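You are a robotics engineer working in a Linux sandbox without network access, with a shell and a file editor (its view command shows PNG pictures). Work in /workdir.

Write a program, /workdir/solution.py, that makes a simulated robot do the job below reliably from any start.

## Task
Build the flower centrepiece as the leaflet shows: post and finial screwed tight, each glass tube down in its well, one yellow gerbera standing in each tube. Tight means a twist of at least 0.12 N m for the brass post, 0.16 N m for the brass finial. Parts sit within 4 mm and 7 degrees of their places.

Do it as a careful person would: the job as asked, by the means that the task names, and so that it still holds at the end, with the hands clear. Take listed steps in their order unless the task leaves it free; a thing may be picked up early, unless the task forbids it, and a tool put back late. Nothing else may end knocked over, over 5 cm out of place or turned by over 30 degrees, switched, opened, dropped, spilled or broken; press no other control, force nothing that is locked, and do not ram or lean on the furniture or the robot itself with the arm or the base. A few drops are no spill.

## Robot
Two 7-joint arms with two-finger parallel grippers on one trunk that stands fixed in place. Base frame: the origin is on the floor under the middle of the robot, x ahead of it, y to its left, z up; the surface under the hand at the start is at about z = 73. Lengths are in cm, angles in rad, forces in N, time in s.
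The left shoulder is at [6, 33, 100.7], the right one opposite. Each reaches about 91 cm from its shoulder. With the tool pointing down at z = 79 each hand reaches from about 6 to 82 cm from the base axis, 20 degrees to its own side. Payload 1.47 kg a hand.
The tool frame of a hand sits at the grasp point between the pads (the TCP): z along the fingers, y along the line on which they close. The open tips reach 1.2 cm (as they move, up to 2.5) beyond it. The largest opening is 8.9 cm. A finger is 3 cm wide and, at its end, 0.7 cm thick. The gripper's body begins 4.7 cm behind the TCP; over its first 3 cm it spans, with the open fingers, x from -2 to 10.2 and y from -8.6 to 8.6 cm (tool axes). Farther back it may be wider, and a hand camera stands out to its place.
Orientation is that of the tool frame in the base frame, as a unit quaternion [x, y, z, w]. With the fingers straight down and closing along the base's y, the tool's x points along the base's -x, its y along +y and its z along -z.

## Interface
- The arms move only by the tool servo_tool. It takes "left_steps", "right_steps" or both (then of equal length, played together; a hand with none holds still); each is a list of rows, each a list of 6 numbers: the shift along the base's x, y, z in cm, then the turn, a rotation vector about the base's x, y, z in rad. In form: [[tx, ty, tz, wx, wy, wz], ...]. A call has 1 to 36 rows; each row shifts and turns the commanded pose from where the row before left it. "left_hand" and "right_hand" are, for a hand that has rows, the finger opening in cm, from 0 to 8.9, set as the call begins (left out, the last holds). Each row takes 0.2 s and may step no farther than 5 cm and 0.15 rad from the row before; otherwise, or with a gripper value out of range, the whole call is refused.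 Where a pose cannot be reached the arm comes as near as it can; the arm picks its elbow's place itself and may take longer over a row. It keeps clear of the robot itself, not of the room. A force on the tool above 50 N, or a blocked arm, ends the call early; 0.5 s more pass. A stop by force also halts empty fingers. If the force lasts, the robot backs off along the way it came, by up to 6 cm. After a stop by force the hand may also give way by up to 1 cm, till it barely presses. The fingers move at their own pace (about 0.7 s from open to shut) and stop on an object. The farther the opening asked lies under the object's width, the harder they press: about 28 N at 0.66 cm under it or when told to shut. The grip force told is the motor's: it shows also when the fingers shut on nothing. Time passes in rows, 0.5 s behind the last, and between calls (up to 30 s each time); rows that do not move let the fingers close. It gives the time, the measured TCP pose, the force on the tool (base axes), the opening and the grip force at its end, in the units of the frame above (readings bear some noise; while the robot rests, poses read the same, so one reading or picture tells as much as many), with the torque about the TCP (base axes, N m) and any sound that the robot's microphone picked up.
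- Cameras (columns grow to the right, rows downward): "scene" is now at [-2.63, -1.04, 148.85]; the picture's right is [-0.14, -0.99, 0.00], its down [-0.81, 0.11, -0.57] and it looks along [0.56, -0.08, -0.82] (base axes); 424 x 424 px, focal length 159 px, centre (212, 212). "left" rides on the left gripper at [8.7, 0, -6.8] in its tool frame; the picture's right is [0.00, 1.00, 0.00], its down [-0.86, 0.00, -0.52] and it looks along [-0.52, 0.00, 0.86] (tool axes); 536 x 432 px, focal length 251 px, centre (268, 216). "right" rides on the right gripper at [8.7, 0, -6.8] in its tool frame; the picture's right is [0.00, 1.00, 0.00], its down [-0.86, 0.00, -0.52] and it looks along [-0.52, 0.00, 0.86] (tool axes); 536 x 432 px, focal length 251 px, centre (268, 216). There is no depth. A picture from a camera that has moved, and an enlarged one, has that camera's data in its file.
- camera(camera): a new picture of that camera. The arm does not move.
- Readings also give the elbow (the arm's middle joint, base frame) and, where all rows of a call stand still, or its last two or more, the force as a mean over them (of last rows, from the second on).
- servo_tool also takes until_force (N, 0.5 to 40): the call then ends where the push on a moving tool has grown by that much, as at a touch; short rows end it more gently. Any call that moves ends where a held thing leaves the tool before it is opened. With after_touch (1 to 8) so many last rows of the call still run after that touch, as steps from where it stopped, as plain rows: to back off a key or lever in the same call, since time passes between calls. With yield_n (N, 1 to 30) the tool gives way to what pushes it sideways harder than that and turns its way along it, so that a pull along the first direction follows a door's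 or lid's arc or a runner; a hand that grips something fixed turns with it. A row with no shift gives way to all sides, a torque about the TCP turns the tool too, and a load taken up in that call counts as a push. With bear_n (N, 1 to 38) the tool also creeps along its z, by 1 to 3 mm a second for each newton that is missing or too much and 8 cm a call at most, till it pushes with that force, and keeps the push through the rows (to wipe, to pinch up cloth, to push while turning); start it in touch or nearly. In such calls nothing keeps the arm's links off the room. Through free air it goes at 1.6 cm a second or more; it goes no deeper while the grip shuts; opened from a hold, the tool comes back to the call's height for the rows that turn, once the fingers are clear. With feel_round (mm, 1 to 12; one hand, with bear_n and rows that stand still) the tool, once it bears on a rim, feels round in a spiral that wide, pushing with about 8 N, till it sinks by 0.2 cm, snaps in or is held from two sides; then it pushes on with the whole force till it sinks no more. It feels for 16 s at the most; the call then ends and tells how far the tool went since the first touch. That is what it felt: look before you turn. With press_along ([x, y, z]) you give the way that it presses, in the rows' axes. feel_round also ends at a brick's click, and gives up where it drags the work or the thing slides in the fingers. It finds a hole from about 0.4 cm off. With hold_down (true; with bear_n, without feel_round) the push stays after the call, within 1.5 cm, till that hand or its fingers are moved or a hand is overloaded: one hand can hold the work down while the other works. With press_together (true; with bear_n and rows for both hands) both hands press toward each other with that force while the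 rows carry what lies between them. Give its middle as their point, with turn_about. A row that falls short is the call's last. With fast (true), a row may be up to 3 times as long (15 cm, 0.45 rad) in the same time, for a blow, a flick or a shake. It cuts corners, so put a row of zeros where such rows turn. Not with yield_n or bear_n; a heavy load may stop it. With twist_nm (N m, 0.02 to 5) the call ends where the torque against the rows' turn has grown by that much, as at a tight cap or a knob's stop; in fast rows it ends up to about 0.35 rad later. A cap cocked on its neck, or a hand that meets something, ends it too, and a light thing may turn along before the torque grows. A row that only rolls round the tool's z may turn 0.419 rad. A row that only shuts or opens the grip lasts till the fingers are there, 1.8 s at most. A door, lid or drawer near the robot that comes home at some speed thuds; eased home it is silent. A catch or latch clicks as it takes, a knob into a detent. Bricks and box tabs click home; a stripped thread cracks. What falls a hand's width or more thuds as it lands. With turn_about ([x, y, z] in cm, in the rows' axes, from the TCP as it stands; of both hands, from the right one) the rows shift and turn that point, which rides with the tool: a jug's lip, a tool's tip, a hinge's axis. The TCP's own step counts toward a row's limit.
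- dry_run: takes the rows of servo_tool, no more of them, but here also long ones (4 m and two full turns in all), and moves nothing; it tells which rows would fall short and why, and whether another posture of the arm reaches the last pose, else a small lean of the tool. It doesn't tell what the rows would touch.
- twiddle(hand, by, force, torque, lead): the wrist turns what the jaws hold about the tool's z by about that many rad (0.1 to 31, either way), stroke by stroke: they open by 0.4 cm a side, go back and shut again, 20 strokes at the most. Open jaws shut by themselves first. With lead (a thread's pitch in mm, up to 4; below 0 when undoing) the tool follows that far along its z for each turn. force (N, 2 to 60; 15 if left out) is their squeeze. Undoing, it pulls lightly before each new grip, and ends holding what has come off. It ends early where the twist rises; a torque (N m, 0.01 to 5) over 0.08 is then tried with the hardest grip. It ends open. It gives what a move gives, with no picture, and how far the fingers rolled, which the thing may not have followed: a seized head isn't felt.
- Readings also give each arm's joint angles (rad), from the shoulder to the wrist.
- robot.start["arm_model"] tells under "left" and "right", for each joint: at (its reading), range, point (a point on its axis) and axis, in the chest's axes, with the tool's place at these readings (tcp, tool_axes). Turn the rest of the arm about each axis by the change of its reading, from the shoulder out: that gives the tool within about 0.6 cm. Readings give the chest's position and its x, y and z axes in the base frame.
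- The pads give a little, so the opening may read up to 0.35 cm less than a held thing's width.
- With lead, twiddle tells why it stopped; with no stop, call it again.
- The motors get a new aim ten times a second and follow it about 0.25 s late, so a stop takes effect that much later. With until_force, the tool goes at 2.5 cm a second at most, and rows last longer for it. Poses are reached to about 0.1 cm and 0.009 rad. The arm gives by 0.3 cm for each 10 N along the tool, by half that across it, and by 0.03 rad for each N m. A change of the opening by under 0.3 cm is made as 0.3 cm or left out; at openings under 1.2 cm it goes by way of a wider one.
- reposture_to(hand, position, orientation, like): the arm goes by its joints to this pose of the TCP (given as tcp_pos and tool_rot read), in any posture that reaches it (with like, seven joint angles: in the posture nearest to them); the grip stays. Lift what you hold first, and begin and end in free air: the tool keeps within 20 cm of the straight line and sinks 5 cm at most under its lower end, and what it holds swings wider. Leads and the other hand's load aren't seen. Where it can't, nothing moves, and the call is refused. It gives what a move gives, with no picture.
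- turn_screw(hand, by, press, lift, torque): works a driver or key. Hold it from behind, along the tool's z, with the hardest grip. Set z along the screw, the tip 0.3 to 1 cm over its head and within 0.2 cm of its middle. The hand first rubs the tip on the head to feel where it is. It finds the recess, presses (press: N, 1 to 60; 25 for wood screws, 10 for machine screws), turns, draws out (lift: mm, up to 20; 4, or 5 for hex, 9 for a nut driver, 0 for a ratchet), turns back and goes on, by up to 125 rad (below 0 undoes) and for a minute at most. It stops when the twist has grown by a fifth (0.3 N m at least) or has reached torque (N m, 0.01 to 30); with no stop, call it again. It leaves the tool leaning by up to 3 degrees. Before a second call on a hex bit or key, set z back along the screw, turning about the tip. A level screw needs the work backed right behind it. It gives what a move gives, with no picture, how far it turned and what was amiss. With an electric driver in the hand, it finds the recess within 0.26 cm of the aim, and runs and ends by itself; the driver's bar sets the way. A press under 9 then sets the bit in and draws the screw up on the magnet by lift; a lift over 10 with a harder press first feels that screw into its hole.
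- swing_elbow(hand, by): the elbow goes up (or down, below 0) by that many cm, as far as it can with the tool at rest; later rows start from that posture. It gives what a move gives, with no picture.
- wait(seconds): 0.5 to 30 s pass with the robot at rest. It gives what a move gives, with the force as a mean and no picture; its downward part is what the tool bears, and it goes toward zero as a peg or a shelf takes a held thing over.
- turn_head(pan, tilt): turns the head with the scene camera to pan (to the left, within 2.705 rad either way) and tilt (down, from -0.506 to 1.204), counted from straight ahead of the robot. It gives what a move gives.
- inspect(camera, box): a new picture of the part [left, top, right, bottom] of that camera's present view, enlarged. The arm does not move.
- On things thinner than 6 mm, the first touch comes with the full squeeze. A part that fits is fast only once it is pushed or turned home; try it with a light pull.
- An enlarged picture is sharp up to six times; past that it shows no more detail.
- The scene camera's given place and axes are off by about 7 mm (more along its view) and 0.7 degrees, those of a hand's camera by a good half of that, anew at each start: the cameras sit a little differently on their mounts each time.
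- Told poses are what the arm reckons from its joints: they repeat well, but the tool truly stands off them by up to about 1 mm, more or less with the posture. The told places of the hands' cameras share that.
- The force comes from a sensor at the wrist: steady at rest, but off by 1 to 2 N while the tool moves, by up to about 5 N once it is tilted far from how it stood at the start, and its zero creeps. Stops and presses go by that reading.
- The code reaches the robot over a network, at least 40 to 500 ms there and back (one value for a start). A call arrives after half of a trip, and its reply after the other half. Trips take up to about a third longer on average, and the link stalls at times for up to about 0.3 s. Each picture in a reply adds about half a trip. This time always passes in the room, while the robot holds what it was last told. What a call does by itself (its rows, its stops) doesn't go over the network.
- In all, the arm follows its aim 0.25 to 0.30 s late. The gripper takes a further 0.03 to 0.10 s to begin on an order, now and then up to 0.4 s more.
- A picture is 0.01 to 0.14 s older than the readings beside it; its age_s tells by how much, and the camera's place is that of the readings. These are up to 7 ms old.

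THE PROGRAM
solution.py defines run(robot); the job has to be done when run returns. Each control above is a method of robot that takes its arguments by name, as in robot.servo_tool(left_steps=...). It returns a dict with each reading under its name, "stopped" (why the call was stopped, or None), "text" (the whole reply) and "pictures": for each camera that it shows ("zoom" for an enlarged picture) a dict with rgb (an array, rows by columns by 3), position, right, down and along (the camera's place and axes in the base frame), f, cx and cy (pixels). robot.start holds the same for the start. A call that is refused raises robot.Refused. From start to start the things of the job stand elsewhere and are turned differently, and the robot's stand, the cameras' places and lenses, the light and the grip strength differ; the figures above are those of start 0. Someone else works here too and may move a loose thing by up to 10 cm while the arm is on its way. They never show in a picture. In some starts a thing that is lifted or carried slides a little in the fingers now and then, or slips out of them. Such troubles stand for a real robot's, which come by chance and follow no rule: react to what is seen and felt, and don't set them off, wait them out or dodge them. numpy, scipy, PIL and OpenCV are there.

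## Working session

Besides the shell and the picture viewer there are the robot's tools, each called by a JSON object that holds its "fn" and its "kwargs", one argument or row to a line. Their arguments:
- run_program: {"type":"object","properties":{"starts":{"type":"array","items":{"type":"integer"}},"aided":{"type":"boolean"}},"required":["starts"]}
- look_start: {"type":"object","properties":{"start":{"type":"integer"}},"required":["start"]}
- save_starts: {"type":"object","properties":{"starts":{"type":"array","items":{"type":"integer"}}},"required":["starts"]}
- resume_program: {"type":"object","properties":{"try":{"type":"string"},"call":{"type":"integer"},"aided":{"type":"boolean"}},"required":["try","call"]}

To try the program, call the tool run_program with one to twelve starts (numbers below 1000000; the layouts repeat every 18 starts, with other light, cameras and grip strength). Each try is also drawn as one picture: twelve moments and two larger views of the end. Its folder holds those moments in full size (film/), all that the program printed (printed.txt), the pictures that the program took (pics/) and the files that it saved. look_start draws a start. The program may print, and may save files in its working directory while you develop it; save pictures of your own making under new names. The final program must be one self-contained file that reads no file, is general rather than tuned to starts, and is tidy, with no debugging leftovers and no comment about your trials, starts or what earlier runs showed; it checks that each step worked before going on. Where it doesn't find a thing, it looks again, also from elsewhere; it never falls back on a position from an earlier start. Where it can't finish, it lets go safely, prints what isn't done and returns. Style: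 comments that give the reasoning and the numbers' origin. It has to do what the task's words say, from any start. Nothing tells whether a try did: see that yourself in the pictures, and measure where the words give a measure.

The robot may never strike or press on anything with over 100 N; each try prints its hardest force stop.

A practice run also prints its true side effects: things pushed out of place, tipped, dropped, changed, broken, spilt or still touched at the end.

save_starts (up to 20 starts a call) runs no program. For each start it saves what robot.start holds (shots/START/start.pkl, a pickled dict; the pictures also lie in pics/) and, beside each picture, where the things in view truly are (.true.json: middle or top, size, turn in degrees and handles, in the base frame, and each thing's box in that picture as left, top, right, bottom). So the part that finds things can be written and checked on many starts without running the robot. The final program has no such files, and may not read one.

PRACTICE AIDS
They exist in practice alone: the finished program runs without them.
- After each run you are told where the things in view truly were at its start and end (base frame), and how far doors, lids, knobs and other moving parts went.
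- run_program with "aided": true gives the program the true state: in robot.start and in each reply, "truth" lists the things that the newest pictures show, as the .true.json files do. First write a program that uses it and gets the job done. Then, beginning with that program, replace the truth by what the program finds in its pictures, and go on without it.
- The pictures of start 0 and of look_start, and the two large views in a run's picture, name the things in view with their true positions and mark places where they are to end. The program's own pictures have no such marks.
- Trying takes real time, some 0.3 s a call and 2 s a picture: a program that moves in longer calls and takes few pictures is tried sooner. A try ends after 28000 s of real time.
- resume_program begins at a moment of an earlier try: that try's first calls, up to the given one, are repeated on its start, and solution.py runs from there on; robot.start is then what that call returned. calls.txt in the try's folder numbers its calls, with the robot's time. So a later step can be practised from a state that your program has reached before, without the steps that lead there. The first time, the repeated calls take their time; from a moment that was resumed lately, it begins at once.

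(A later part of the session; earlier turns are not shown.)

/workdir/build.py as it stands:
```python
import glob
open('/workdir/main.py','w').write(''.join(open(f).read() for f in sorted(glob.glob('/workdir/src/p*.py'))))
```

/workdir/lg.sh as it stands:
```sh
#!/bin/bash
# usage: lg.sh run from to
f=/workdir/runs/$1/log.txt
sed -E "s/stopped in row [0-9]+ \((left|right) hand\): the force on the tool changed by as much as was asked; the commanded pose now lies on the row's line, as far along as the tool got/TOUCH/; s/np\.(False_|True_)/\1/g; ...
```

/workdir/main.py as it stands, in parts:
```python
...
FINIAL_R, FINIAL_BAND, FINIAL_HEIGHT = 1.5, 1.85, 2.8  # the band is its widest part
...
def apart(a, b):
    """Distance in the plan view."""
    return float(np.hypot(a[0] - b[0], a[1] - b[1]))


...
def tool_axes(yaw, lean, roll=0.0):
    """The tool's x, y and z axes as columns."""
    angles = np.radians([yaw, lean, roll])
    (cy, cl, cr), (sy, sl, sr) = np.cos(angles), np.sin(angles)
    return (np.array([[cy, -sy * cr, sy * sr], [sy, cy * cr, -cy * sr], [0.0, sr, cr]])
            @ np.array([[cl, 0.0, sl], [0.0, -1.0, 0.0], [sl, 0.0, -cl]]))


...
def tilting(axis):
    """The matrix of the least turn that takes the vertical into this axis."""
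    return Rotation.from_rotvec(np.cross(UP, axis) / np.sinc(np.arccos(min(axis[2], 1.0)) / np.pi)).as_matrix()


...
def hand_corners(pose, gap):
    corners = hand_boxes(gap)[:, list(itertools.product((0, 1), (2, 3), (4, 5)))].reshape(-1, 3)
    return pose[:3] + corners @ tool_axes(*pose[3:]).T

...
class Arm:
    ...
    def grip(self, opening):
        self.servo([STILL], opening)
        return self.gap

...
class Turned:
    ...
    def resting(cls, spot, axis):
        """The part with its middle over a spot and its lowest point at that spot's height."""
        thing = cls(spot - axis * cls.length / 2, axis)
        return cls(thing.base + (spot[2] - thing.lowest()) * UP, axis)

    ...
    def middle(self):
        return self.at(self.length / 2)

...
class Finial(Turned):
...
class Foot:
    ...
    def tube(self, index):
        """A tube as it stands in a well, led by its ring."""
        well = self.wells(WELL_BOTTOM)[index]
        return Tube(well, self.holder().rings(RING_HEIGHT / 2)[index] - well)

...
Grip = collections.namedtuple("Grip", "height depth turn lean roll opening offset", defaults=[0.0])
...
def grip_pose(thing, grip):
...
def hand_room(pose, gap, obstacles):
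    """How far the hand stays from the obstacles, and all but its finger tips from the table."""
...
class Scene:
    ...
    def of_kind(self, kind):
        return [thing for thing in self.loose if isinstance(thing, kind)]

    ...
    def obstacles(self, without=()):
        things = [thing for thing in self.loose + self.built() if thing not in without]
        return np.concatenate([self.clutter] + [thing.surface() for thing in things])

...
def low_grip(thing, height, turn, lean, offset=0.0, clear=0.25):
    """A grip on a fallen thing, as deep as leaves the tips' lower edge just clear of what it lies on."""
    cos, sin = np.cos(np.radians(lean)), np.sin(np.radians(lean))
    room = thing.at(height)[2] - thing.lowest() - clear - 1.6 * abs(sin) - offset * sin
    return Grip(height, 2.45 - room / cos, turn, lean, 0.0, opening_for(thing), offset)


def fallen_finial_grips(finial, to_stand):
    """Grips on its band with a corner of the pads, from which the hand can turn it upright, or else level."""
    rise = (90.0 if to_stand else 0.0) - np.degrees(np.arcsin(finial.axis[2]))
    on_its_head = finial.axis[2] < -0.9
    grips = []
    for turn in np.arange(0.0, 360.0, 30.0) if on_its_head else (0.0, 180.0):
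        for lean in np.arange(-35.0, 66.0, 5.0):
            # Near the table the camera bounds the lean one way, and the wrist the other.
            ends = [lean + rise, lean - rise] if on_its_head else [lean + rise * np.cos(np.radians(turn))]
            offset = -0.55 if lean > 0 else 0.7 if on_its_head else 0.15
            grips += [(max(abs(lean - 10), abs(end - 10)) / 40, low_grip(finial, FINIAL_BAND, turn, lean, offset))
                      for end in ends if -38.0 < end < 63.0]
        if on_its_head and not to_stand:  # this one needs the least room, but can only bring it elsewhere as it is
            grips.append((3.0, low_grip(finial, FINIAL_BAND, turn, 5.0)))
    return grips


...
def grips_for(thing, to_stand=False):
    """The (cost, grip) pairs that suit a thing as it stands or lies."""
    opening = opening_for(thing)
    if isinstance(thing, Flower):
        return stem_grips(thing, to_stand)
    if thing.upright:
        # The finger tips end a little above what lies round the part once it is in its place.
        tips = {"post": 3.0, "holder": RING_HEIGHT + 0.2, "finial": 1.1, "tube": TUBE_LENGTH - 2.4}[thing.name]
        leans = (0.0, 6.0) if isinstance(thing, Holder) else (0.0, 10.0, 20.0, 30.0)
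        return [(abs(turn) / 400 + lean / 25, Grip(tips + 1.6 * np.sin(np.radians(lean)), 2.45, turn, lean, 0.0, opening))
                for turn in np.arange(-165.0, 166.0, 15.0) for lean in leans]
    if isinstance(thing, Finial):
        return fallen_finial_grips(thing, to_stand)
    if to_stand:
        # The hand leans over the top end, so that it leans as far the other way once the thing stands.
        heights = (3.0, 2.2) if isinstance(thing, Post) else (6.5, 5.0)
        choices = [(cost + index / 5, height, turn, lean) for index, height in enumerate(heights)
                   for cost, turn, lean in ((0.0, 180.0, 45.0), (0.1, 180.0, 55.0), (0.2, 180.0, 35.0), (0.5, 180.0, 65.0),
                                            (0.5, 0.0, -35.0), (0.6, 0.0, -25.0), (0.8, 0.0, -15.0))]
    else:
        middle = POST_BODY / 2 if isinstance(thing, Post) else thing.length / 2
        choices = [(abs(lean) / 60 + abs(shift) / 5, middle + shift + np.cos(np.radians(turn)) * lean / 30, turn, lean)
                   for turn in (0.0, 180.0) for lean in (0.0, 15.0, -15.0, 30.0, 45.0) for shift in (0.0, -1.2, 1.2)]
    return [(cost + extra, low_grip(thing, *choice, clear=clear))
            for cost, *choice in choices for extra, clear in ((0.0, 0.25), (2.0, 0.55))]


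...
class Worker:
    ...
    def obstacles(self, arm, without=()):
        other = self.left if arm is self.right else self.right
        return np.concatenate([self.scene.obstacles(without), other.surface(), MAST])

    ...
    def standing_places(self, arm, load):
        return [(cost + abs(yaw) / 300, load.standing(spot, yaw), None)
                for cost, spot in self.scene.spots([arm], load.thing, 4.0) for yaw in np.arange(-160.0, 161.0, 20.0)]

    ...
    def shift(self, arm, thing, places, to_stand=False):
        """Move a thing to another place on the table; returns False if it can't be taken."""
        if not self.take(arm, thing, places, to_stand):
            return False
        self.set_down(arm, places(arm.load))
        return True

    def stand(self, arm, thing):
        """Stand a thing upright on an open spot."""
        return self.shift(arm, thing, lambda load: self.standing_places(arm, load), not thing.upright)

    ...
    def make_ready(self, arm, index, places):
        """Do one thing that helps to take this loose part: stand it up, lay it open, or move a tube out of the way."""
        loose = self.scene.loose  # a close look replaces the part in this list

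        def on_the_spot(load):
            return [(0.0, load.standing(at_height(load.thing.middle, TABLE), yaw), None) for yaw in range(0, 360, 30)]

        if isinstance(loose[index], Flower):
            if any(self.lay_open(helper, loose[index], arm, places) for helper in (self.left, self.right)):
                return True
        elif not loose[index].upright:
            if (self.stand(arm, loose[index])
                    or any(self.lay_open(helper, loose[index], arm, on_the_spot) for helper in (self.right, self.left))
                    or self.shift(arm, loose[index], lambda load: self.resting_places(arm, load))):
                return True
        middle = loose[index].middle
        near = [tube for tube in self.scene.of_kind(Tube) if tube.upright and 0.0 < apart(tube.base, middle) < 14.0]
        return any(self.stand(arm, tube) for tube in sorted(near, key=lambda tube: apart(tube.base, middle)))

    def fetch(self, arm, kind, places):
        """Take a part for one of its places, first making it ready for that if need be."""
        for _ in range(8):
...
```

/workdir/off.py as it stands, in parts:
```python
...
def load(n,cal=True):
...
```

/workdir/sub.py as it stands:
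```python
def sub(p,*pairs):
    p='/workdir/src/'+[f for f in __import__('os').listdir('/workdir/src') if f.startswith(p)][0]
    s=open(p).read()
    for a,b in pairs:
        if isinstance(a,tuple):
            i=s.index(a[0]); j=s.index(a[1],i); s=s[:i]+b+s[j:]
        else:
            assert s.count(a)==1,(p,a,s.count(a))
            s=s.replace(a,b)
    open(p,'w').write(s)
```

View /workdir/runs/039_start46/film.png

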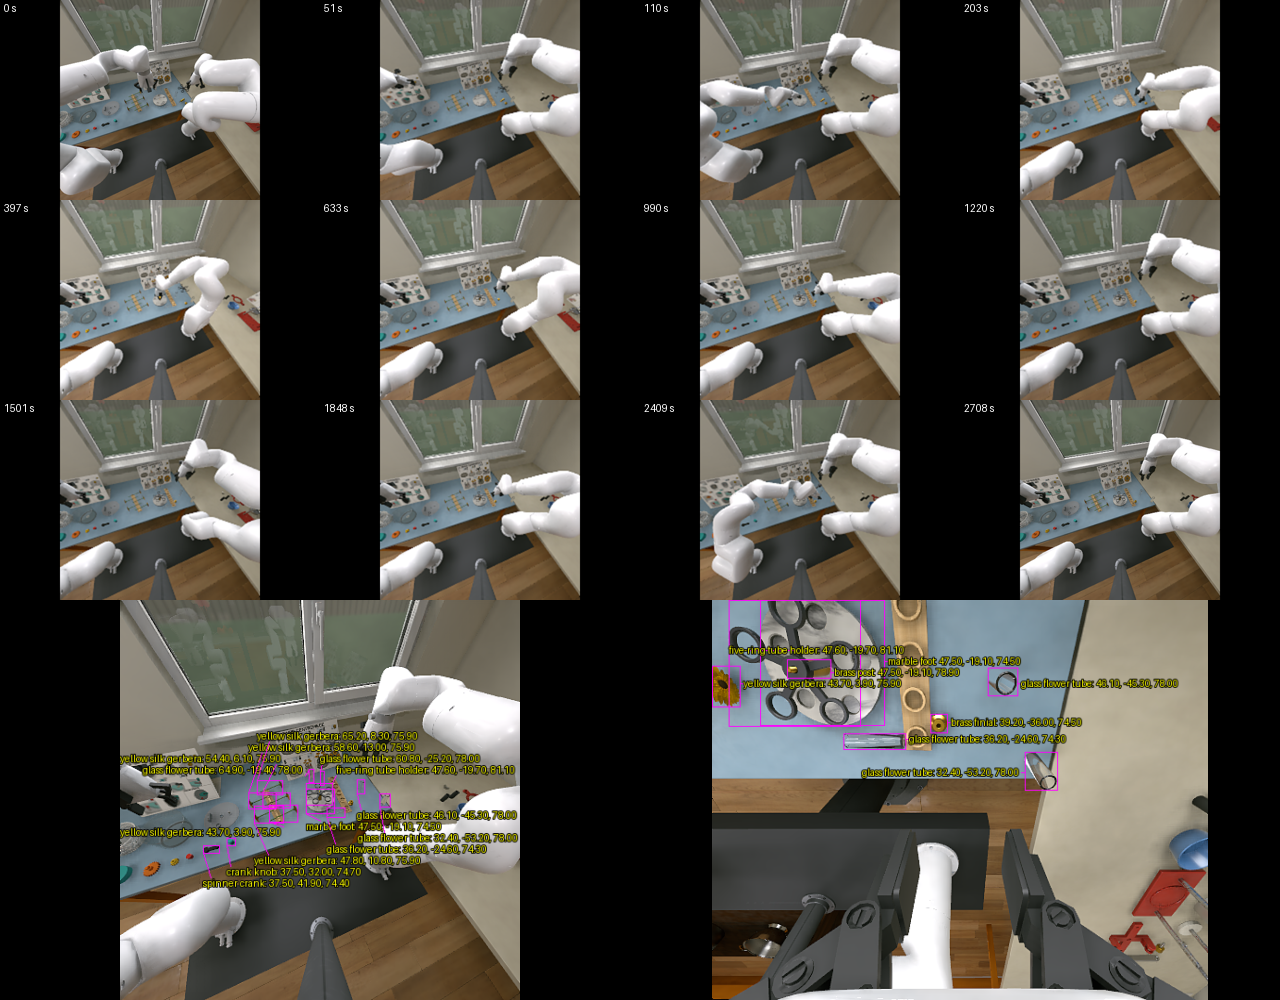

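```bash
cd /workdir && cat > e1.py <<'EOF'
from sub import sub
sub('p6', ('''            grips.append((3.0, low_grip(finial, FINIAL_BAND, turn, 5.0)))
''','''            grips += [(3.0 + offset, low_grip(finial, FINIAL_BAND, turn, -5.0, offset)) for offset in (0.0, 1.0)]
'''),
('''        return [(abs(turn) / 400 + lean / 25, Grip(tips + 1.6 * np.sin(np.radians(lean)), 2.45, turn, lean, 0.0, opening))
                for turn in np.arange(-165.0, 166.0, 15.0) for lean in leans]
''','''        grips = [Grip(tips + 1.6 * np.sin(np.radians(lean)), 2.45, turn, lean, 0.0, opening)
                 for turn in np.arange(-165.0, 166.0, 15.0) for lean in leans]
        if isinstance(thing, Finial):  # where it has rolled against something, only the pads' edge gets at it
            grips += [grip._replace(offset=1.0) for grip in grips if not grip.lean]
        return [(abs(grip.turn) / 400 + grip.lean / 25 + 3.0 * grip.offset, grip) for grip in grips]
'''))
sub('p7', ('''        middle = loose[index].middle
        near =''','''        middle = loose[index].middle

        def far_off(load):
            return [goal for goal in self.standing_places(arm, load) if apart(goal[1], middle) > 18.0]

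        near ='''),
('''        return any(self.stand(arm, tube) for tube in sorted(near, key=lambda tube: apart(tube.base, middle)))''',
'''        return any(self.shift(arm, tube, far_off) for tube in sorted(near, key=lambda tube: apart(tube.base, middle)))'''))
EOF
python3 e1.py && python3 build.py && cat > t20.py <<'EOF'
import sys,pickle; sys.path.insert(0,'/workdir')
import main as m, numpy as np
np.set_printoptions(precision=2,suppress=True,linewidth=200)
S=pickle.loads(pickle.load(open('runs/035_start46/snaps.pkl','rb'))[517])
sc=S['job']['scene']
f=m.Finial.resting(np.array([39.2,-36.0,73]),np.array([0.0,0.07,-1]))
old=sc.of_kind(m.Finial)[0]
ob=sc.obstacles([old])
near=sc.clutter[np.linalg.norm(sc.clutter[:,:2]-f.middle[:2],axis=1)<3]
print(near-[*f.middle[:2],73])
for ts in (True,False):
    r=[(round(m.hand_room(m.grip_pose(f,g),g.opening,ob),2),round(c,2),np.round(g,1)) for c,g in m.grips_for(f,ts)]
    r.sort(key=lambda x:-x[0]); print(len(r)); [print(x) for x in r[:8]]
EOF
python3 t20.py
```

```text
[[-2.1  1.5  1.2]
 [-1.2  2.4  5.2]
 [ 1.5  2.4  2.4]
 [ 2.4  1.5  0.8]]
0
108
(np.float64(0.22), np.float64(1.15), array([  1.8,   2.1,   0. , -30. ,   0. ,   5. ,   0.7]))
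(np.float64(0.01), np.float64(1.27), array([  1.8,   2. ,   0. , -25. ,   0. ,   5. ,   0.7]))
(np.float64(0.0), np.float64(1.12), array([  1.8,   2.1,   0. , -35. ,   0. ,   5. ,   0.7]))
(np.float64(0.0), np.float64(1.15), array([ 1.8,  2.5,  0. , 50. ,  0. ,  5. , -0.6]))
(np.float64(0.0), np.float64(1.12), array([ 1.8,  2.6,  0. , 55. ,  0. ,  5. , -0.6]))
(np.float64(0.0), np.float64(1.25), array([ 1.8,  2.7,  0. , 60. ,  0. ,  5. , -0.6]))
(np.float64(0.0), np.float64(1.38), array([ 1.8,  2.9,  0. , 65. ,  0. ,  5. , -0.6]))
(np.float64(0.0), 3.0, array([ 1.8,  1.8,  0. , -5. ,  0. ,  5. ,  0. ]))
```

```bash
cd /workdir && cat >> t20.py <<'EOF'
print(old.middle, old.axis, [(t.name,t.middle) for t in sc.loose if t.name!='flower'])
for c,g in m.grips_for(f,False):
    if c>=3:
        p=m.grip_pose(f,g); print(p, g.offset, m.hand_room(p,g.opening,ob), m.hand_room(p,g.opening,sc.clutter), m.hand_corners(p,g.opening)[:,2].min())
near=sc.clutter[np.linalg.norm(sc.clutter[:,:2]-f.middle[:2],axis=1)<7]
d=np.round((near-[*f.middle[:2],73]),1)
for x in sorted(set(d[:,0]))[::-1]:
    print('%5.1f'%x,' '.join('%4s'%(''.join('%.1f'%q[2] for q in d if q[0]==x and q[1]==y) or '.') for y in sorted(set(d[:,1]))[::-1]))
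print(sorted(set(d[:,1].tolist()))[::-1])
EOF
python3 t20.py | tail -42
```

```text
(np.float64(0.0), np.float64(1.25), array([ 1.8,  2.7,  0. , 60. ,  0. ,  5. , -0.6]))
(np.float64(0.0), np.float64(1.38), array([ 1.8,  2.9,  0. , 65. ,  0. ,  5. , -0.6]))
(np.float64(0.0), 3.0, array([ 1.8,  1.8,  0. , -5. ,  0. ,  5. ,  0. ]))
[ 39.25 -35.99  74.38] [-0.    0.17 -0.99] [('finial', array([ 39.25, -35.99,  74.38])), ('tube', array([ 45.57, -38.99,  77.91])), ('tube', array([ 60.84, -25.15,  77.95])), ('tube', array([ 64.97, -19.3 ,  77.98])), ('tube', array([ 32.41, -53.24,  77.92])), ('tube', array([ 36.21, -24.68,  74.3 ]))]
[ 39.2  -35.81  75.83  90.    -5.    -0.  ] 0.0 0.0 0.0 73.44923893961835
[ 39.2  -36.81  75.83  90.    -5.    -0.  ] 1.0 0.0 0.8473217862671709 73.44923893961835
[ 39.12 -35.83  75.83 120.    -5.    -0.  ] 0.0 0.0 0.0 73.44923893961835
[ 39.62 -36.7   75.83 120.    -5.    -0.  ] 1.0 0.0 0.0 73.44923893961835
[ 39.06 -35.89  75.83 150.    -5.    -0.  ] 0.0 0.0 0.0 73.44923893961835
[ 39.93 -36.39  75.83 150.    -5.    -0.  ] 1.0 0.0 0.0 73.44923893961835
[  39.04  -35.97   75.83 -180.     -5.     -0.  ] 0.0 0.0 0.0 73.44923893961835
[  40.05  -35.97   75.83 -180.     -5.     -0.  ] 1.0 0.0 0.0 73.44923893961835
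[  39.06  -36.05   75.83 -150.     -5.     -0.  ] 0.0 0.0 0.0 73.44923893961835
[  39.93  -35.55   75.83 -150.     -5.     -0.  ] 1.0 0.0 0.0 73.44923893961835
[  39.12  -36.11   75.83 -120.     -5.     -0.  ] 0.0 0.0 0.0 73.44923893961835
[  39.62  -35.24   75.83 -120.     -5.     -0.  ] 1.0 0.0 0.0 73.44923893961835
[ 39.2  -36.13  75.83 -90.    -5.    -0.  ] 0.0 0.0 0.0 73.44923893961835
[ 39.2  -35.12  75.83 -90.    -5.    -0.  ] 1.0 0.0 0.0 73.44923893961835
[ 39.28 -36.11  75.83 -60.    -5.    -0.  ] 0.0 0.0 0.0 73.44923893961835
[ 38.78 -35.24  75.83 -60.    -5.    -0.  ] 1.0 0.0 0.0 73.44923893961835
[ 39.34 -36.05  75.83 -30.    -5.    -0.  ] 0.0 0.0 0.0 73.44923893961835
[ 38.47 -35.55  75.83 -30.    -5.    -0.  ] 1.0 0.0 0.0 73.44923893961835
[ 39.36 -35.97  75.83   0.    -5.    -0.  ] 0.0 0.0 0.0 73.44923893961835
[ 38.35 -35.97  75.83   0.    -5.    -0.  ] 1.0 0.0 0.0 73.44923893961835
[ 39.34 -35.89  75.83  30.    -5.    -0.  ] 0.0 0.0 0.0 73.44923893961835
[ 38.47 -36.39  75.83  30.    -5.    -0.  ] 1.0 0.0 0.0 73.44923893961835
[ 39.28 -35.83  75.83  60.    -5.    -0.  ] 0.0 0.0 0.0 73.44923893961835
[ 38.78 -36.7   75.83  60.    -5.    -0.  ] 1.0 0.0 0.0 73.44923893961835
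  6.0    .    .    .  4.0  2.4  1.2
  5.1    .    .  4.4  4.0  2.4  1.2
  4.2    .  4.0  4.4  4.0  2.8  1.2
  3.3  2.0  4.0  4.4  4.0  2.8  1.2
  2.4  2.0  4.0  4.4  4.0  2.4  0.8
  1.5  2.0  4.0  4.4  4.0  2.4    .
  0.6  2.0  4.0  6.0  6.0    .    .
 -0.3  2.0  4.0  6.0  6.0    .    .
 -1.2    .  4.0  6.0  6.4  5.2    .
 -2.1    .  5.6  5.2  4.0  2.8  1.2
 -3.0    .  5.6  5.2  4.0  2.4  1.2
 -3.9    .  3.6  3.6  3.6  2.4  0.8
 -4.8    .    .  1.6  1.6  1.6  0.8
[6.0, 5.1, 4.2, 3.3, 2.4, 1.5]
```

{"fn": "resume_program", "kwargs": {
  "try": "035_start46",
  "call": 517,
  "aided": true
}}

```text
start 46: the program ran to its end; ended at 1362 s after 321 calls; force stops 0; side effects: none; picture: runs/040_start46/film.png
truly, at the start (base frame, cm): marble foot middle [47.5, -19.1, 74.5], turned -8.0 degrees; five-ring tube holder middle [56.1, -56.9, 73.8], turned -76.0 degrees; glass flower tube middle [60.8, -25.2, 78.0], turned 72.0 degrees; glass flower tube middle [45.5, -39.0, 78.0], turned -131.0 degrees; glass flower tube middle [64.9, -19.4, 78.0], turned 166.0 degrees; glass flower tube middle [32.4, -53.2, 78.0], turned 170.0 degrees; glass flower tube middle [36.1, -24.8, 74.3], turned 179.0 degrees; yellow silk gerbera middle [43.7, 3.9, 75.9], turned -63.0 degrees; yellow silk gerbera middle [47.8, 10.8, 75.9], turned 117.0 degrees; yellow silk gerbera middle [54.4, 6.1, 75.9], turned -63.0 degrees; yellow silk gerbera middle [58.6, 13.0, 75.9], turned 117.0 degrees; yellow silk gerbera middle [65.2, 8.3, 75.9], turned -63.0 degrees; brass post middle [37.9, -43.8, 74.1], turned 106.0 degrees; brass finial middle [32.4, -46.3, 74.4], turned -172.0 degrees; wooden tube stand middle [49.0, -32.8, 73.8], turned -90.0 degrees; wooden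 flower rest middle [53.8, 9.0, 74.6], turned -78.0 degrees
truly, at the end (base frame, cm): 
Setback: the right hand did not get to its goal (it fell short).
Setback: the fingers did not close on the finial.
Setback: the right hand did not get to its goal (it fell short).
Not done: finial on the post, finial tight, tube 1, tube 2, tube 3, tube 4, tube 5, flower 1, flower 2, flower 3, flower 4, flower 5, last look.
calls 836 pictures 69 time 1362 cpu 143
```

```bash
cd /workdir && W=230 ./lg.sh 040_start46 0 900 | grep -v -E "confirm|holder|ends|survey" | head -70
```

```text
#517 v0 STEP finial on the post 
#527 v2 examine [ 39.22 -36.03 74.39] [ 0.01 0.06 -1. ] 0.96 TRUE [39.2, -36.0, 74.5] yaw -111.0 tilt 176 z [72.9, 76.0]
#530 v2 lay open right [(([ 52., -53., 74.]), 87), (([ 56., -50., 74.]), 91), (([33., -8., 74.]), 154), (([33., -1., 74.]), 160), (([33., 15., 74.]), 171), (([ 60., -52., 74.]), 91), (([ 49., -50., 74.]), -131), (([ 52., -48., 74.
#534 v3 see finial [ 39.21 -36.1 75.72] [ 0. 0.07 -1. ] [0.88] TRUE [39.2, -36.0, 74.5] yaw -111.0 tilt 176 z [72.9, 76.0]
#537 v3 lay open left [(([33., -8., 74.]), 154), (([33., -1., 74.]), 160), (([33., 3., 74.]), 164), (([33., 13., 74.]), 170), (([ 33., -12., 74.]), 148), (([33., 8., 74.]), 167), (([36., 1., 74.]), 158), (([36., 16., 74.]), 168), 
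#541 v4 see finial [ 39.03 -36.16 75.7 ] [ 0.04 0.11 -0.99] [1.] TRUE [39.2, -36.0, 74.5] yaw -111.0 tilt 176 z [72.9, 76.0]
#548 v5 see finial [ 39.17 -36.12 75.65] [ 0.01 0.08 -1. ] [0.85] TRUE [39.2, -36.0, 74.5] yaw -111.0 tilt 176 z [72.9, 76.0]
#554 v6 see tube [ 45.58 -38.97 72.92] [0. 0. 1.] [1. 0.81] TRUE [45.5, -39.0, 78.0] yaw -131.0 tilt 0 z [73.0, 83.0]
#554 v6 grip tube [7.6 2.45 0. 0. 0. 4.6 0. ] 
#558 v7 see tube [ 45.58 -38.98 73.03] [0. 0. 1.] [0.88 0.94] TRUE [45.5, -39.0, 78.0] yaw -131.0 tilt 0 z [73.0, 83.0]
#565 v7 gripped 2.57 [-0.01 0.01 0.02] [ 0. -0.1 0. ] 
#569 v7 set down [ 0.02 -0.04 0.05] [ 0. -0.3 0.2] est [ 55.12 -45.34 78.05] TRUE [55.1, -45.4, 78.0] yaw -131.0 tilt 0 z [73.0, 83.0]
#580 v9 examine [ 39.21 -36.04 74.38] [ 0.03 0.05 -1. ] 0.95 TRUE [39.2, -36.0, 74.5] yaw -111.0 tilt 176 z [72.9, 76.0]
#583 v9 lay open right [(([ 43., -51., 74.]), 85), (([33., -8., 74.]), 154), (([33., -1., 74.]), 160), (([33., 15., 74.]), 171), (([33., 3., 74.]), 164), (([33., 10., 74.]), 169), (([ 47., -53., 74.]), -135), (([ 47., -48., 74.]),
#587 v10 see finial [ 39.2 -36.1 75.71] [ 0.01 0.08 -1. ] [0.85] TRUE [39.2, -36.0, 74.5] yaw -111.0 tilt 176 z [72.9, 76.0]
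#587 v10 grip finial [ 1.85 2.71 30. 60. 0. 5. -0.55] 
#592 v11 see finial [ 39.12 -35.74 75.86] [ 0.03 -0.07 -1. ] [0.94] TRUE [39.2, -36.0, 74.5] yaw -111.0 tilt 176 z [72.9, 76.0]
 #593 servo_tool: right hand out of reach, approached as far as the arm can: row 18 (row 18: joint 5, 7 at its end (1 is at the shoulder); short by 0.2 cm and 0.052 rad)
 #594 servo_tool: right hand out of reach, approached as far as the arm can: row 1 (row 1: the arm would meet the robot's body; short by 2.0 cm and 0.0 rad)
#594 v11 PRINT Setback: the right hand did not get to its goal (it fell short). 
#596 v11 feel home [ 38. -35. 108. -2. 60. 0.] 
 #597 servo_tool: right hand out of reach, approached as far as the arm can: row 1 (row 1: the arm would meet the robot's body; short by 2.4 cm and 0.0 rad)
#597 v11 feel home [ 38. -36. 108. -1. 51. 0.] 
 #598 servo_tool: right hand out of reach, approached as far as the arm can: row 1 (row 1: the arm would meet the robot's body; short by 4.0 cm and 0.017 rad)
#598 v11 feel home [ 39. -37. 108. -1. 42. 0.] 
 #599 servo_tool: right hand out of reach, approached as far as the arm can: row 1 (row 1: the arm would meet the robot's body; short by 4.0 cm and 0.052 rad)
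#599 v11 feel home [ 39. -38. 108. -1. 24. 0.] 
#685 v36 STEP finial on the post 
#695 v38 examine [ 39.21 -36.02 74.42] [ 0.02 0.06 -1. ] 0.94 TRUE [39.2, -36.0, 74.5] yaw -111.0 tilt 176 z [72.9, 76.0]
#698 v38 lay open right [(([ 43., -51., 74.]), 85), (([33., -8., 74.]), 154), (([33., -1., 74.]), 160), (([33., 15., 74.]), 171), (([ 45., -43., 74.]), 96), (([33., 3., 74.]), 164), (([ 40., -49., 74.]), 85), (([33., 10., 74.]), 1
#702 v39 see finial [ 39.21 -36.12 75.74] [ 0. 0.06 -1. ] [0.83] TRUE [39.2, -36.0, 74.5] yaw -111.0 tilt 176 z [72.9, 76.0]
#702 v39 grip finial [ 1.85 2.62 30. 55. 0. 5. -0.55] 
#707 v40 see finial [ 39.06 -35.63 75.79] [ 0.04 -0.14 -0.99] [1.] TRUE [39.2, -36.0, 74.5] yaw -111.0 tilt 176 z [72.9, 76.0]
#713 v40 gripped 0.0 [-0.07 0. 0.13] [-0.3 -0.2 3.5] 
#714 v40 PRINT Setback: the fingers did not close on the finial. 
#716 v40 feel home [ 38. -35. 108. -45. 55. -0.] 
#802 v65 STEP finial on the post 
#812 v67 examine [ 40.52 -37.46 74.28] [ 0.06 -0.07 -1. ] 0.84 TRUE [39.2, -36.0, 74.5] yaw -111.0 tilt 176 z [72.9, 76.0]
#815 v67 lay open right [(([ 43., -48., 74.]), 88), (([ 44., -52., 74.]), 84), (([33., -8., 74.]), 154), (([ 44., -43., 74.]), 96), (([33., -1., 74.]), 160), (([33., 15., 74.]), 171), (([33., 3., 74.]), 164), (([ 49., -53., 74.]),
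#819 v68 see finial [ 40.5 -37.43 75.61] [ 0.01 0. -1. ] [0.81] TRUE [39.2, -36.0, 74.5] yaw -111.0 tilt 176 z [72.9, 76.0]
#819 v68 grip finial [ 1.85 2.72 60. 55. 0. 5. -0.55] 
#824 v69 see finial [ 40.56 -37.09 75.68] [-0.04 -0.09 -0.99] [0.92] TRUE [39.2, -36.0, 74.5] yaw -111.0 tilt 176 z [72.9, 76.0]
 #825 servo_tool: right hand out of reach, approached as far as the arm can: row 16 (row 16: joint 6 at its end (1 is at the shoulder); short by 0.1 cm and 0.052 rad)
 #826 servo_tool: right hand out of reach, approached as far as the arm can: row 1 (row 1: the arm would meet the robot's body; short by 1.8 cm and 0.0 rad)
#826 v69 PRINT Setback: the right hand did not get to its goal (it fell short). 
#828 v69 feel home [ 40. -37. 108. -6. 55. -0.] 
 #829 servo_tool: right hand out of reach, approached as far as the arm can: row 3 (row 3: the arm would meet the robot's body; short by 2.4 cm and 0.0 rad)
#829 v69 feel home [ 40. -37. 108. -5. 47. -0.] 
 #830 servo_tool: right hand out of reach, approached as far as the arm can: row 1 (row 1: the arm would meet the robot's body; short by 3.5 cm and 0.017 rad)
#830 v69 feel home [ 40. -38. 108. -4. 39. -0.] 
 #831 servo_tool: right hand out of reach, approached as far as the arm can: row 1 (row 1: the arm would meet the robot's body; short by 3.5 cm and 0.052 rad)
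#831 v69 feel home [ 40. -39. 108. -2. 22. -0.] 
 #832 servo_tool: right hand out of reach, approached as far as the arm can: row 1 (row 1: the arm would meet the robot's body; short by 3.5 cm and 0.105 rad)
#832 v69 feel home [ 40. -40. 108. 0. 0. 0.] 
#836 v69 PRINT Not done: finial on the post, finial tight, tube 1, tube 2, tube 3, tube 4, tube 5, flower 1, flower 2, flower 3, flower 4, flower 5, last look. 
Traceback (most recent call last):
 File "/workdir/devrun.py", line 60, in run
 try: report(robot,job)
 ~~~~~~^^^^^^^^^^^
 File "/workdir/devrun.py", line 70, in report
 F=[t for t in seen if 'foot' in t['name']][0]; c=np.(F['centre'][:2])
 ~~~~~~~~~~~~~~~~~~~~~~~~~~~~~~~~~~~~~~~~^^^
IndexError: list index out of range
```

View /workdir/runs/040_start46/film.png

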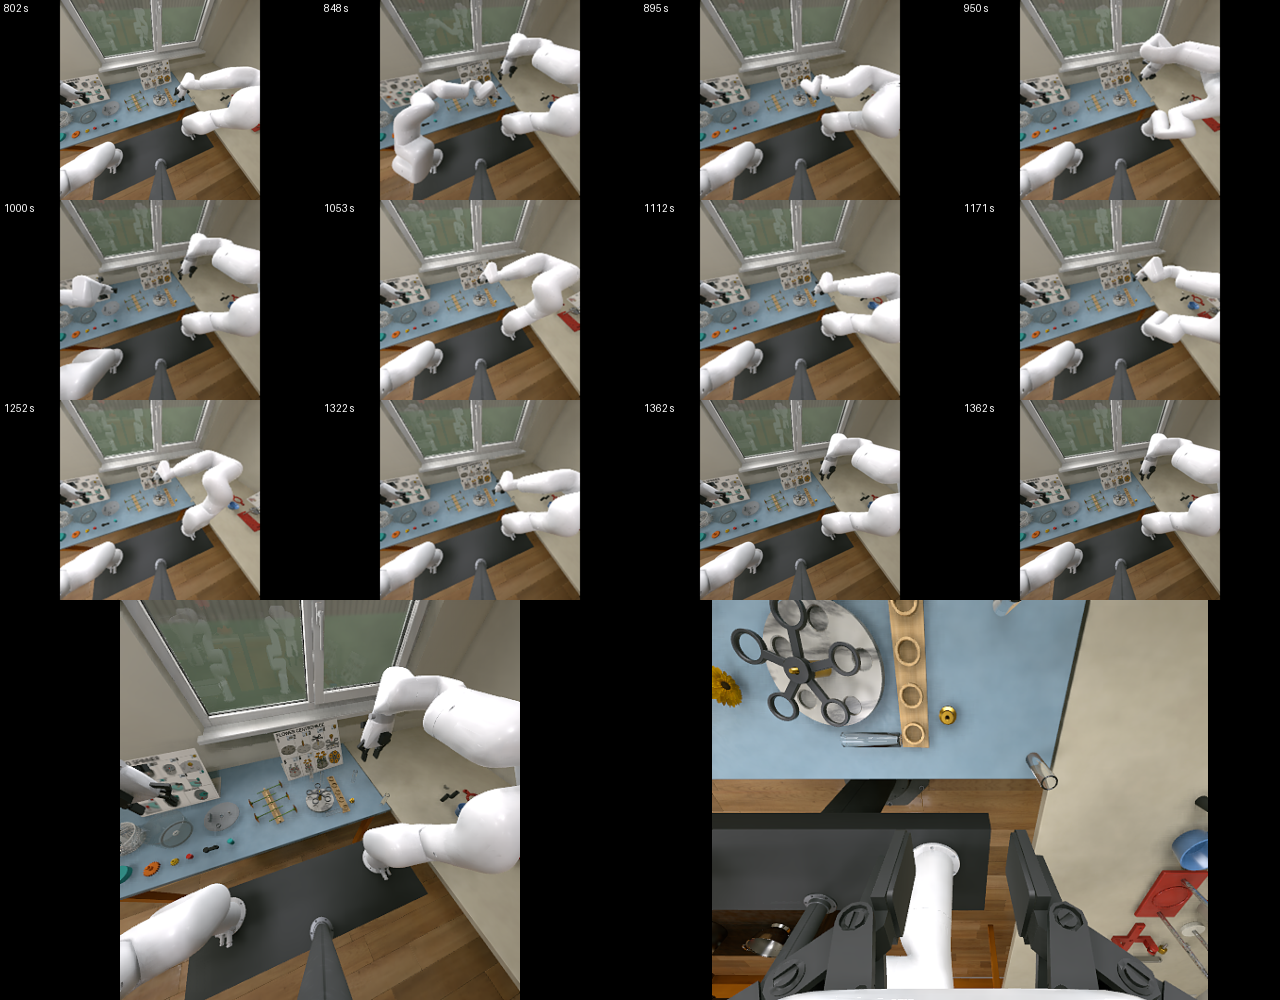

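```bash
cd /workdir && tail -n 14 runs/040_start46/calls.txt; grep -n "#83[0-9]" runs/040_start46/log.txt | cut -c1-300
```

```text
825 1335.8 s servo_tool
826 1336.6 s servo_tool
827 1337.6 s wait
828 1338.7 s wait
829 1342.7 s servo_tool
830 1343.5 s servo_tool
831 1344.3 s servo_tool
832 1345.2 s servo_tool
833 1354.5 s servo_tool
834 1359.9 s reposture_to
835 1360.9 s wait
836 1362.0 s wait
837 1362.1 s camera
838 1362.2 s camera
65:   #830 servo_tool: right hand out of reach, approached as far as the arm can: row 1 (row 1: the arm would meet the robot's body; short by 3.5 cm and 0.017 rad)
66:#830 t1344 v69 feel home [ 40. -38. 108.  -4.  39.  -0.] 
67:   #831 servo_tool: right hand out of reach, approached as far as the arm can: row 1 (row 1: the arm would meet the robot's body; short by 3.5 cm and 0.052 rad)
68:#831 t1344 v69 feel home [ 40. -39. 108.  -2.  22.  -0.] 
69:   #832 servo_tool: right hand out of reach, approached as far as the arm can: row 1 (row 1: the arm would meet the robot's body; short by 3.5 cm and 0.105 rad)
70:#832 t1345 v69 feel home [ 40. -40. 108.   0.   0.   0.] 
71:#836 t1362 v69 PRINT Not done: finial on the post, finial tight, tube 1, tube 2, tube 3, tube 4, tube 5, flower 1, flower 2, flower 3, flower 4, flower 5, last look. 
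```

```bash
cd /workdir && cat > e1.py <<'EOF'
from sub import sub
sub('p6', ('''        axes = tilting(thing.axis) @ tool_axes(grip.turn, grip.lean)
    else:
''','''        axes = tilting(thing.axis) @ tool_axes(grip.turn, grip.lean)
    elif thing.on_its_head:
        axes = tool_axes(grip.turn, grip.lean)
    else:
'''),
('''    on_its_head = finial.axis[2] < -0.9
    grips = []
''','''    on_its_head, grips = finial.on_its_head, []
'''))
sub('p4', ('''    @property
    def propped(self):
''','''    @property
    def on_its_head(self):
        return self.axis[2] < -0.9

    @property
    def propped(self):
'''))
EOF
python3 e1.py && python3 build.py && sed -i 's/    F=\[t for t in seen if/    if not seen: return\n    F=[t for t in seen if/' devrun.py && python3 t20.py | head -20
```

```text
[[-2.1  1.5  1.2]
 [-1.2  2.4  5.2]
 [ 1.5  2.4  2.4]
 [ 2.4  1.5  0.8]]
0
108
(np.float64(0.22), np.float64(1.15), array([  1.8,   2.1,  90. , -30. ,   0. ,   5. ,   0.7]))
(np.float64(0.01), np.float64(1.27), array([  1.8,   2. ,  90. , -25. ,   0. ,   5. ,   0.7]))
(np.float64(0.0), np.float64(1.12), array([  1.8,   2.1,   0. , -35. ,   0. ,   5. ,   0.7]))
(np.float64(0.0), np.float64(1.15), array([  1.8,   2.1,   0. , -30. ,   0. ,   5. ,   0.7]))
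(np.float64(0.0), np.float64(1.27), array([  1.8,   2. ,   0. , -25. ,   0. ,   5. ,   0.7]))
(np.float64(0.0), np.float64(1.15), array([ 1.8,  2.5,  0. , 50. ,  0. ,  5. , -0.6]))
(np.float64(0.0), np.float64(1.12), array([ 1.8,  2.6,  0. , 55. ,  0. ,  5. , -0.6]))
(np.float64(0.0), np.float64(1.25), array([ 1.8,  2.7,  0. , 60. ,  0. ,  5. , -0.6]))
[ 39.25 -35.99  74.38] [-0.    0.17 -0.99] [('finial', array([ 39.25, -35.99,  74.38])), ('tube', array([ 45.57, -38.99,  77.91])), ('tube', array([ 60.84, -25.15,  77.95])), ('tube', array([ 64.97, -19.3 ,  77.98])), ('tube', array([ 32.41, -53.24,  77.92])), ('tube', array([ 36.21, -24.68,  74.3 ]))]
[ 39.36 -35.97  75.83   0.    -5.    -0.  ] 0.0 0.0 0.0 73.44923893961835
[ 38.35 -35.97  75.83   0.    -5.    -0.  ] 1.0 0.0 0.0 73.44923893961835
[ 39.34 -35.89  75.83  30.    -5.    -0.  ] 0.0 0.0 0.0 73.44923893961835
[ 38.47 -36.39  75.83  30.    -5.    -0.  ] 1.0 0.0 0.0 73.44923893961835
[ 39.28 -35.83  75.83  60.    -5.    -0.  ] 0.0 0.0 0.0 73.44923893961835
```

{"fn": "resume_program", "kwargs": {
  "try": "035_start46",
  "call": 517,
  "aided": true
}}

```text
start 46: the program ran to its end; ended at 2027 s after 709 calls; force stops 0; side effects: none; picture: runs/041_start46/film.png
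truly, at the start (base frame, cm): marble foot middle [47.5, -19.1, 74.5], turned -8.0 degrees; five-ring tube holder middle [56.1, -56.9, 73.8], turned -76.0 degrees; glass flower tube middle [60.8, -25.2, 78.0], turned 72.0 degrees; glass flower tube middle [45.5, -39.0, 78.0], turned -131.0 degrees; glass flower tube middle [64.9, -19.4, 78.0], turned 166.0 degrees; glass flower tube middle [32.4, -53.2, 78.0], turned 170.0 degrees; glass flower tube middle [36.1, -24.8, 74.3], turned 179.0 degrees; yellow silk gerbera middle [43.7, 3.9, 75.9], turned -63.0 degrees; yellow silk gerbera middle [47.8, 10.8, 75.9], turned 117.0 degrees; yellow silk gerbera middle [54.4, 6.1, 75.9], turned -63.0 degrees; yellow silk gerbera middle [58.6, 13.0, 75.9], turned 117.0 degrees; yellow silk gerbera middle [65.2, 8.3, 75.9], turned -63.0 degrees; brass post middle [37.9, -43.8, 74.1], turned 106.0 degrees; brass finial middle [32.4, -46.3, 74.4], turned -172.0 degrees; wooden tube stand middle [49.0, -32.8, 73.8], turned -90.0 degrees; wooden flower rest middle [53.8, 9.0, 74.6], turned -78.0 degrees
truly, at the end (base frame, cm): marble foot middle [47.4, -19.2, 74.5], turned -8.0 degrees; five-ring tube holder middle [47.5, -19.8, 81.1], turned -79.0 degrees; glass flower tube middle [49.9, -13.8, 79.0], turned 105.0 degrees; glass flower tube middle [42.0, -22.1, 79.0], turned -132.0 degrees; glass flower tube middle [43.0, -15.0, 79.0], turned 166.0 degrees; glass flower tube middle [48.4, -25.0, 79.0], turned 170.0 degrees; glass flower tube middle [53.3, -20.0, 79.0], turned -135.0 degrees; yellow silk gerbera middle [48.6, -25.6, 82.6], turned -15.0 degrees; yellow silk gerbera middle [50.3, -13.4, 82.6], turned -40.0 degrees; yellow silk gerbera middle [53.8, -19.7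, 82.6], turned -44.0 degrees; yellow silk gerbera middle [43.0, -14.4, 82.6], turned -41.0 degrees; yellow silk gerbera middle [42.0, -22.6, 82.6], turned -66.0 degrees; brass finial middle [47.4, -19.2, 83.3], turned -39.0 degrees; crank knob middle [37.5, 32.0, 74.7], turned -90.0 degrees; spinner crank middle [37.5, 41.9, 74.4], turned -90.0 degrees; brake button middle [36.5, 51.0, 74.2], turned -90.0 degrees
Setback: the finial is not where it was.
The centrepiece is built.
calls 1224 pictures 102 time 2027 cpu 119
```

```bash
cd /workdir && W=200 ./lg.sh 041_start46 570 800 | grep -v -E "confirm|holder|ends|survey" | head -50; grep END runs/041_start46/log.txt
```

```text
#577 v9 examine [ 39.22 -36.04 74.41] [ 0.05 0.04 -1. ] 0.93 TRUE [39.2, -36.0, 74.5] yaw -111.0 tilt 176 z [72.9, 76.0]
#580 v9 lay open right [(([ 43., -51., 74.]), 85), (([33., -8., 74.]), 154), (([33., -1., 74.]), 160), (([33., 15., 74.]), 171), (([33., 3., 74.]), 164), (([33., 10., 74.]), 169), (([ 47., -53., 74.])
#584 v10 see finial [ 39.19 -36.12 75.74] [ 0. 0.07 -1. ] [0.85] TRUE [39.2, -36.0, 74.5] yaw -111.0 tilt 176 z [72.9, 76.0]
#584 v10 grip finial [ 1.85 2.73 120. 60. 0. 5. -0.55] 
#589 v11 see finial [ 39.13 -35.77 75.85] [ 0.01 -0.07 -1. ] [0.81] TRUE [39.2, -36.0, 74.5] yaw -111.0 tilt 176 z [72.9, 76.0]
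#596 v11 gripped 2.81 [-0.02 -0.09 -0. ] [0.8 0.5 0.6] 
#600 v11 set down [-0.06 -0.11 0.28] [-0.6 -0.2 -0.1] est [ 43.33 -50.8 74.77] TRUE [43.3, -50.8, 74.6] yaw 5.0 tilt 96 z [72.4, 76.8]
#612 v13 examine [ 42.31 -50.65 74.71] [ 0.29 0.7 -0.66] 0.22 TRUE [42.3, -51.7, 74.3] yaw -37.0 tilt 72 z [72.2, 76.5]
#612 v13 PRINT Setback: the finial is not where it was. 
#701 v38 STEP finial on the post 
#711 v40 examine [ 42.38 -51.72 74.39] [-0.19 0.94 0.29] 0.76 TRUE [42.3, -51.7, 74.3] yaw -37.0 tilt 72 z [72.2, 76.5]
#716 v41 see finial [ 42.62 -52.97 73.86] [-0.2 0.92 0.34] [0.62] TRUE [42.3, -51.7, 74.3] yaw -37.0 tilt 72 z [72.2, 76.5]
#716 v41 grip finial [ 1.85 1.64 180. 45. 0. 5. -0.55] 
#721 v42 see finial [ 42.7 -53.1 74.06] [-0.22 0.94 0.25] [0.79] TRUE [42.3, -51.7, 74.3] yaw -37.0 tilt 72 z [72.2, 76.5]
#728 v42 gripped 2.89 [-0.02 -0. -0.05] [-0.2 -0.5 0.5] 
#732 v42 set down [0.01 0. 0.1 ] [0.8 0. 0.4] est [ 38.91 -44.4 74.5 ] TRUE [38.9, -44.5, 74.5] yaw -5.0 tilt 4 z [73.0, 76.0]
#744 v44 examine [ 38.88 -44.51 74.4 ] [ 0. -0. 1.] 0.68 TRUE [38.8, -44.4, 74.4] yaw -5.0 tilt 0 z [73.0, 75.8]
#749 v45 see finial [ 38.86 -44.53 73. ] [ 0. -0. 1.] [1.] TRUE [38.8, -44.4, 74.4] yaw -5.0 tilt 0 z [73.0, 75.8]
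#749 v45 grip finial [1.1 2.45 0. 0. 0. 5. 0. ] 
#754 v46 see finial [ 38.86 -44.5 73. ] [ 0. -0. 1.] [0.81] TRUE [38.8, -44.4, 74.4] yaw -5.0 tilt 0 z [73.0, 75.8]
#758 v46 gripped 2.97 [-0.02 -0.02 -0.03] [ 0. -0.3 -0.2] 
#762 v47 foot [ 47.49 -19.12 73. ] 64.4 0.9864358439547292 [0.89 0.31 0.79 0.44 0.54 0.46 0.92 0.79 0.04 0.9 0.92] TRUE [47.5, -19.1, 74.5] yaw -8.0 tilt 0 z [73.0, 76.1]
#765 v47 seat True [-0.02 0.05 0.05] [-0.1 -0.5 0. ] est [ 47.46 -19.07 83.95] TRUE [47.5, -19.1, 83.9] yaw -5.0 tilt 0 z [82.5, 85.3]
#767 v47 STEP finial tight 
#770 v48 foot [ 47.47 -19.1 73. ] 64.4 0.9955642344693573 [0.89 0.31 0.75 0.48 0.56 0.48 0.92 0.54 0.69 0.9 0.92] TRUE [47.5, -19.1, 74.5] yaw -8.0 tilt 0 z [73.0, 76.1]
 #774 twiddle: fingers rolled: 17.977 | strokes: 7
#774 v48 twiddle 31.0 0.06 None 17.977 [ 47.47 -19.05 85.26 -130.57 -0.74 0.59] 
 #775 twiddle: fingers rolled: 15.708 | strokes: 6
#775 v48 twiddle 31.0 0.06 None 15.708 [ 47.49 -19.01 84.98 -130.97 -0.17 0.46] 
 #776 twiddle: fingers rolled: 3.595 | strokes: 4 | stopped: the twist at the wrist rose to the torque asked for
#776 v48 twiddle 31.0 0.06 the twist at the wrist rose to the torque asked for 3.595 [ 47.46 -19.05 84.99 57.38 0.8 -0.44] 
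#781 v49 foot [ 47.5 -19.1 73. ] 64.5 1.0081860735027721 [0.88 0.65 0.23 0.48 0.5 0.52 0.83 0.92 0.85 0.85 0.88] TRUE [47.5, -19.1, 74.5] yaw -8.0 tilt 0 z [73.0, 76.1]
#784 v50 foot [ 47.5 -19.12 73. ] 64.4 1.058376293234411 [0.88 0.33 0.73 0.54 0.67 0.56 0.9 0.79 0.9 0.9 0.94] TRUE [47.5, -19.1, 74.5] yaw -8.0 tilt 0 z [73.0, 76.1]
END fin r0.0 z83.3 y-31 t0; hol r0.6 z81.1 y1 t0; tub r6.0 z79.0 y113 t0; tub r6.1 z79.0 y-124 t0; tub r6.1 z79.0 y174 t0; tub r5.9 z79.0 y178 t0; tub r6.0 z79.0 y-127 t0; foo r0.0 z74.5 y0 t0; ger r6.5 z82.6 y-7 t3; ger r6.5 z82.6 y-32 t4; ger r6.4 z82.6 y-36 t3; ger r6.5 z82.6 y-33 t5; ger r6.4 z82.6 y-58 t5;
```

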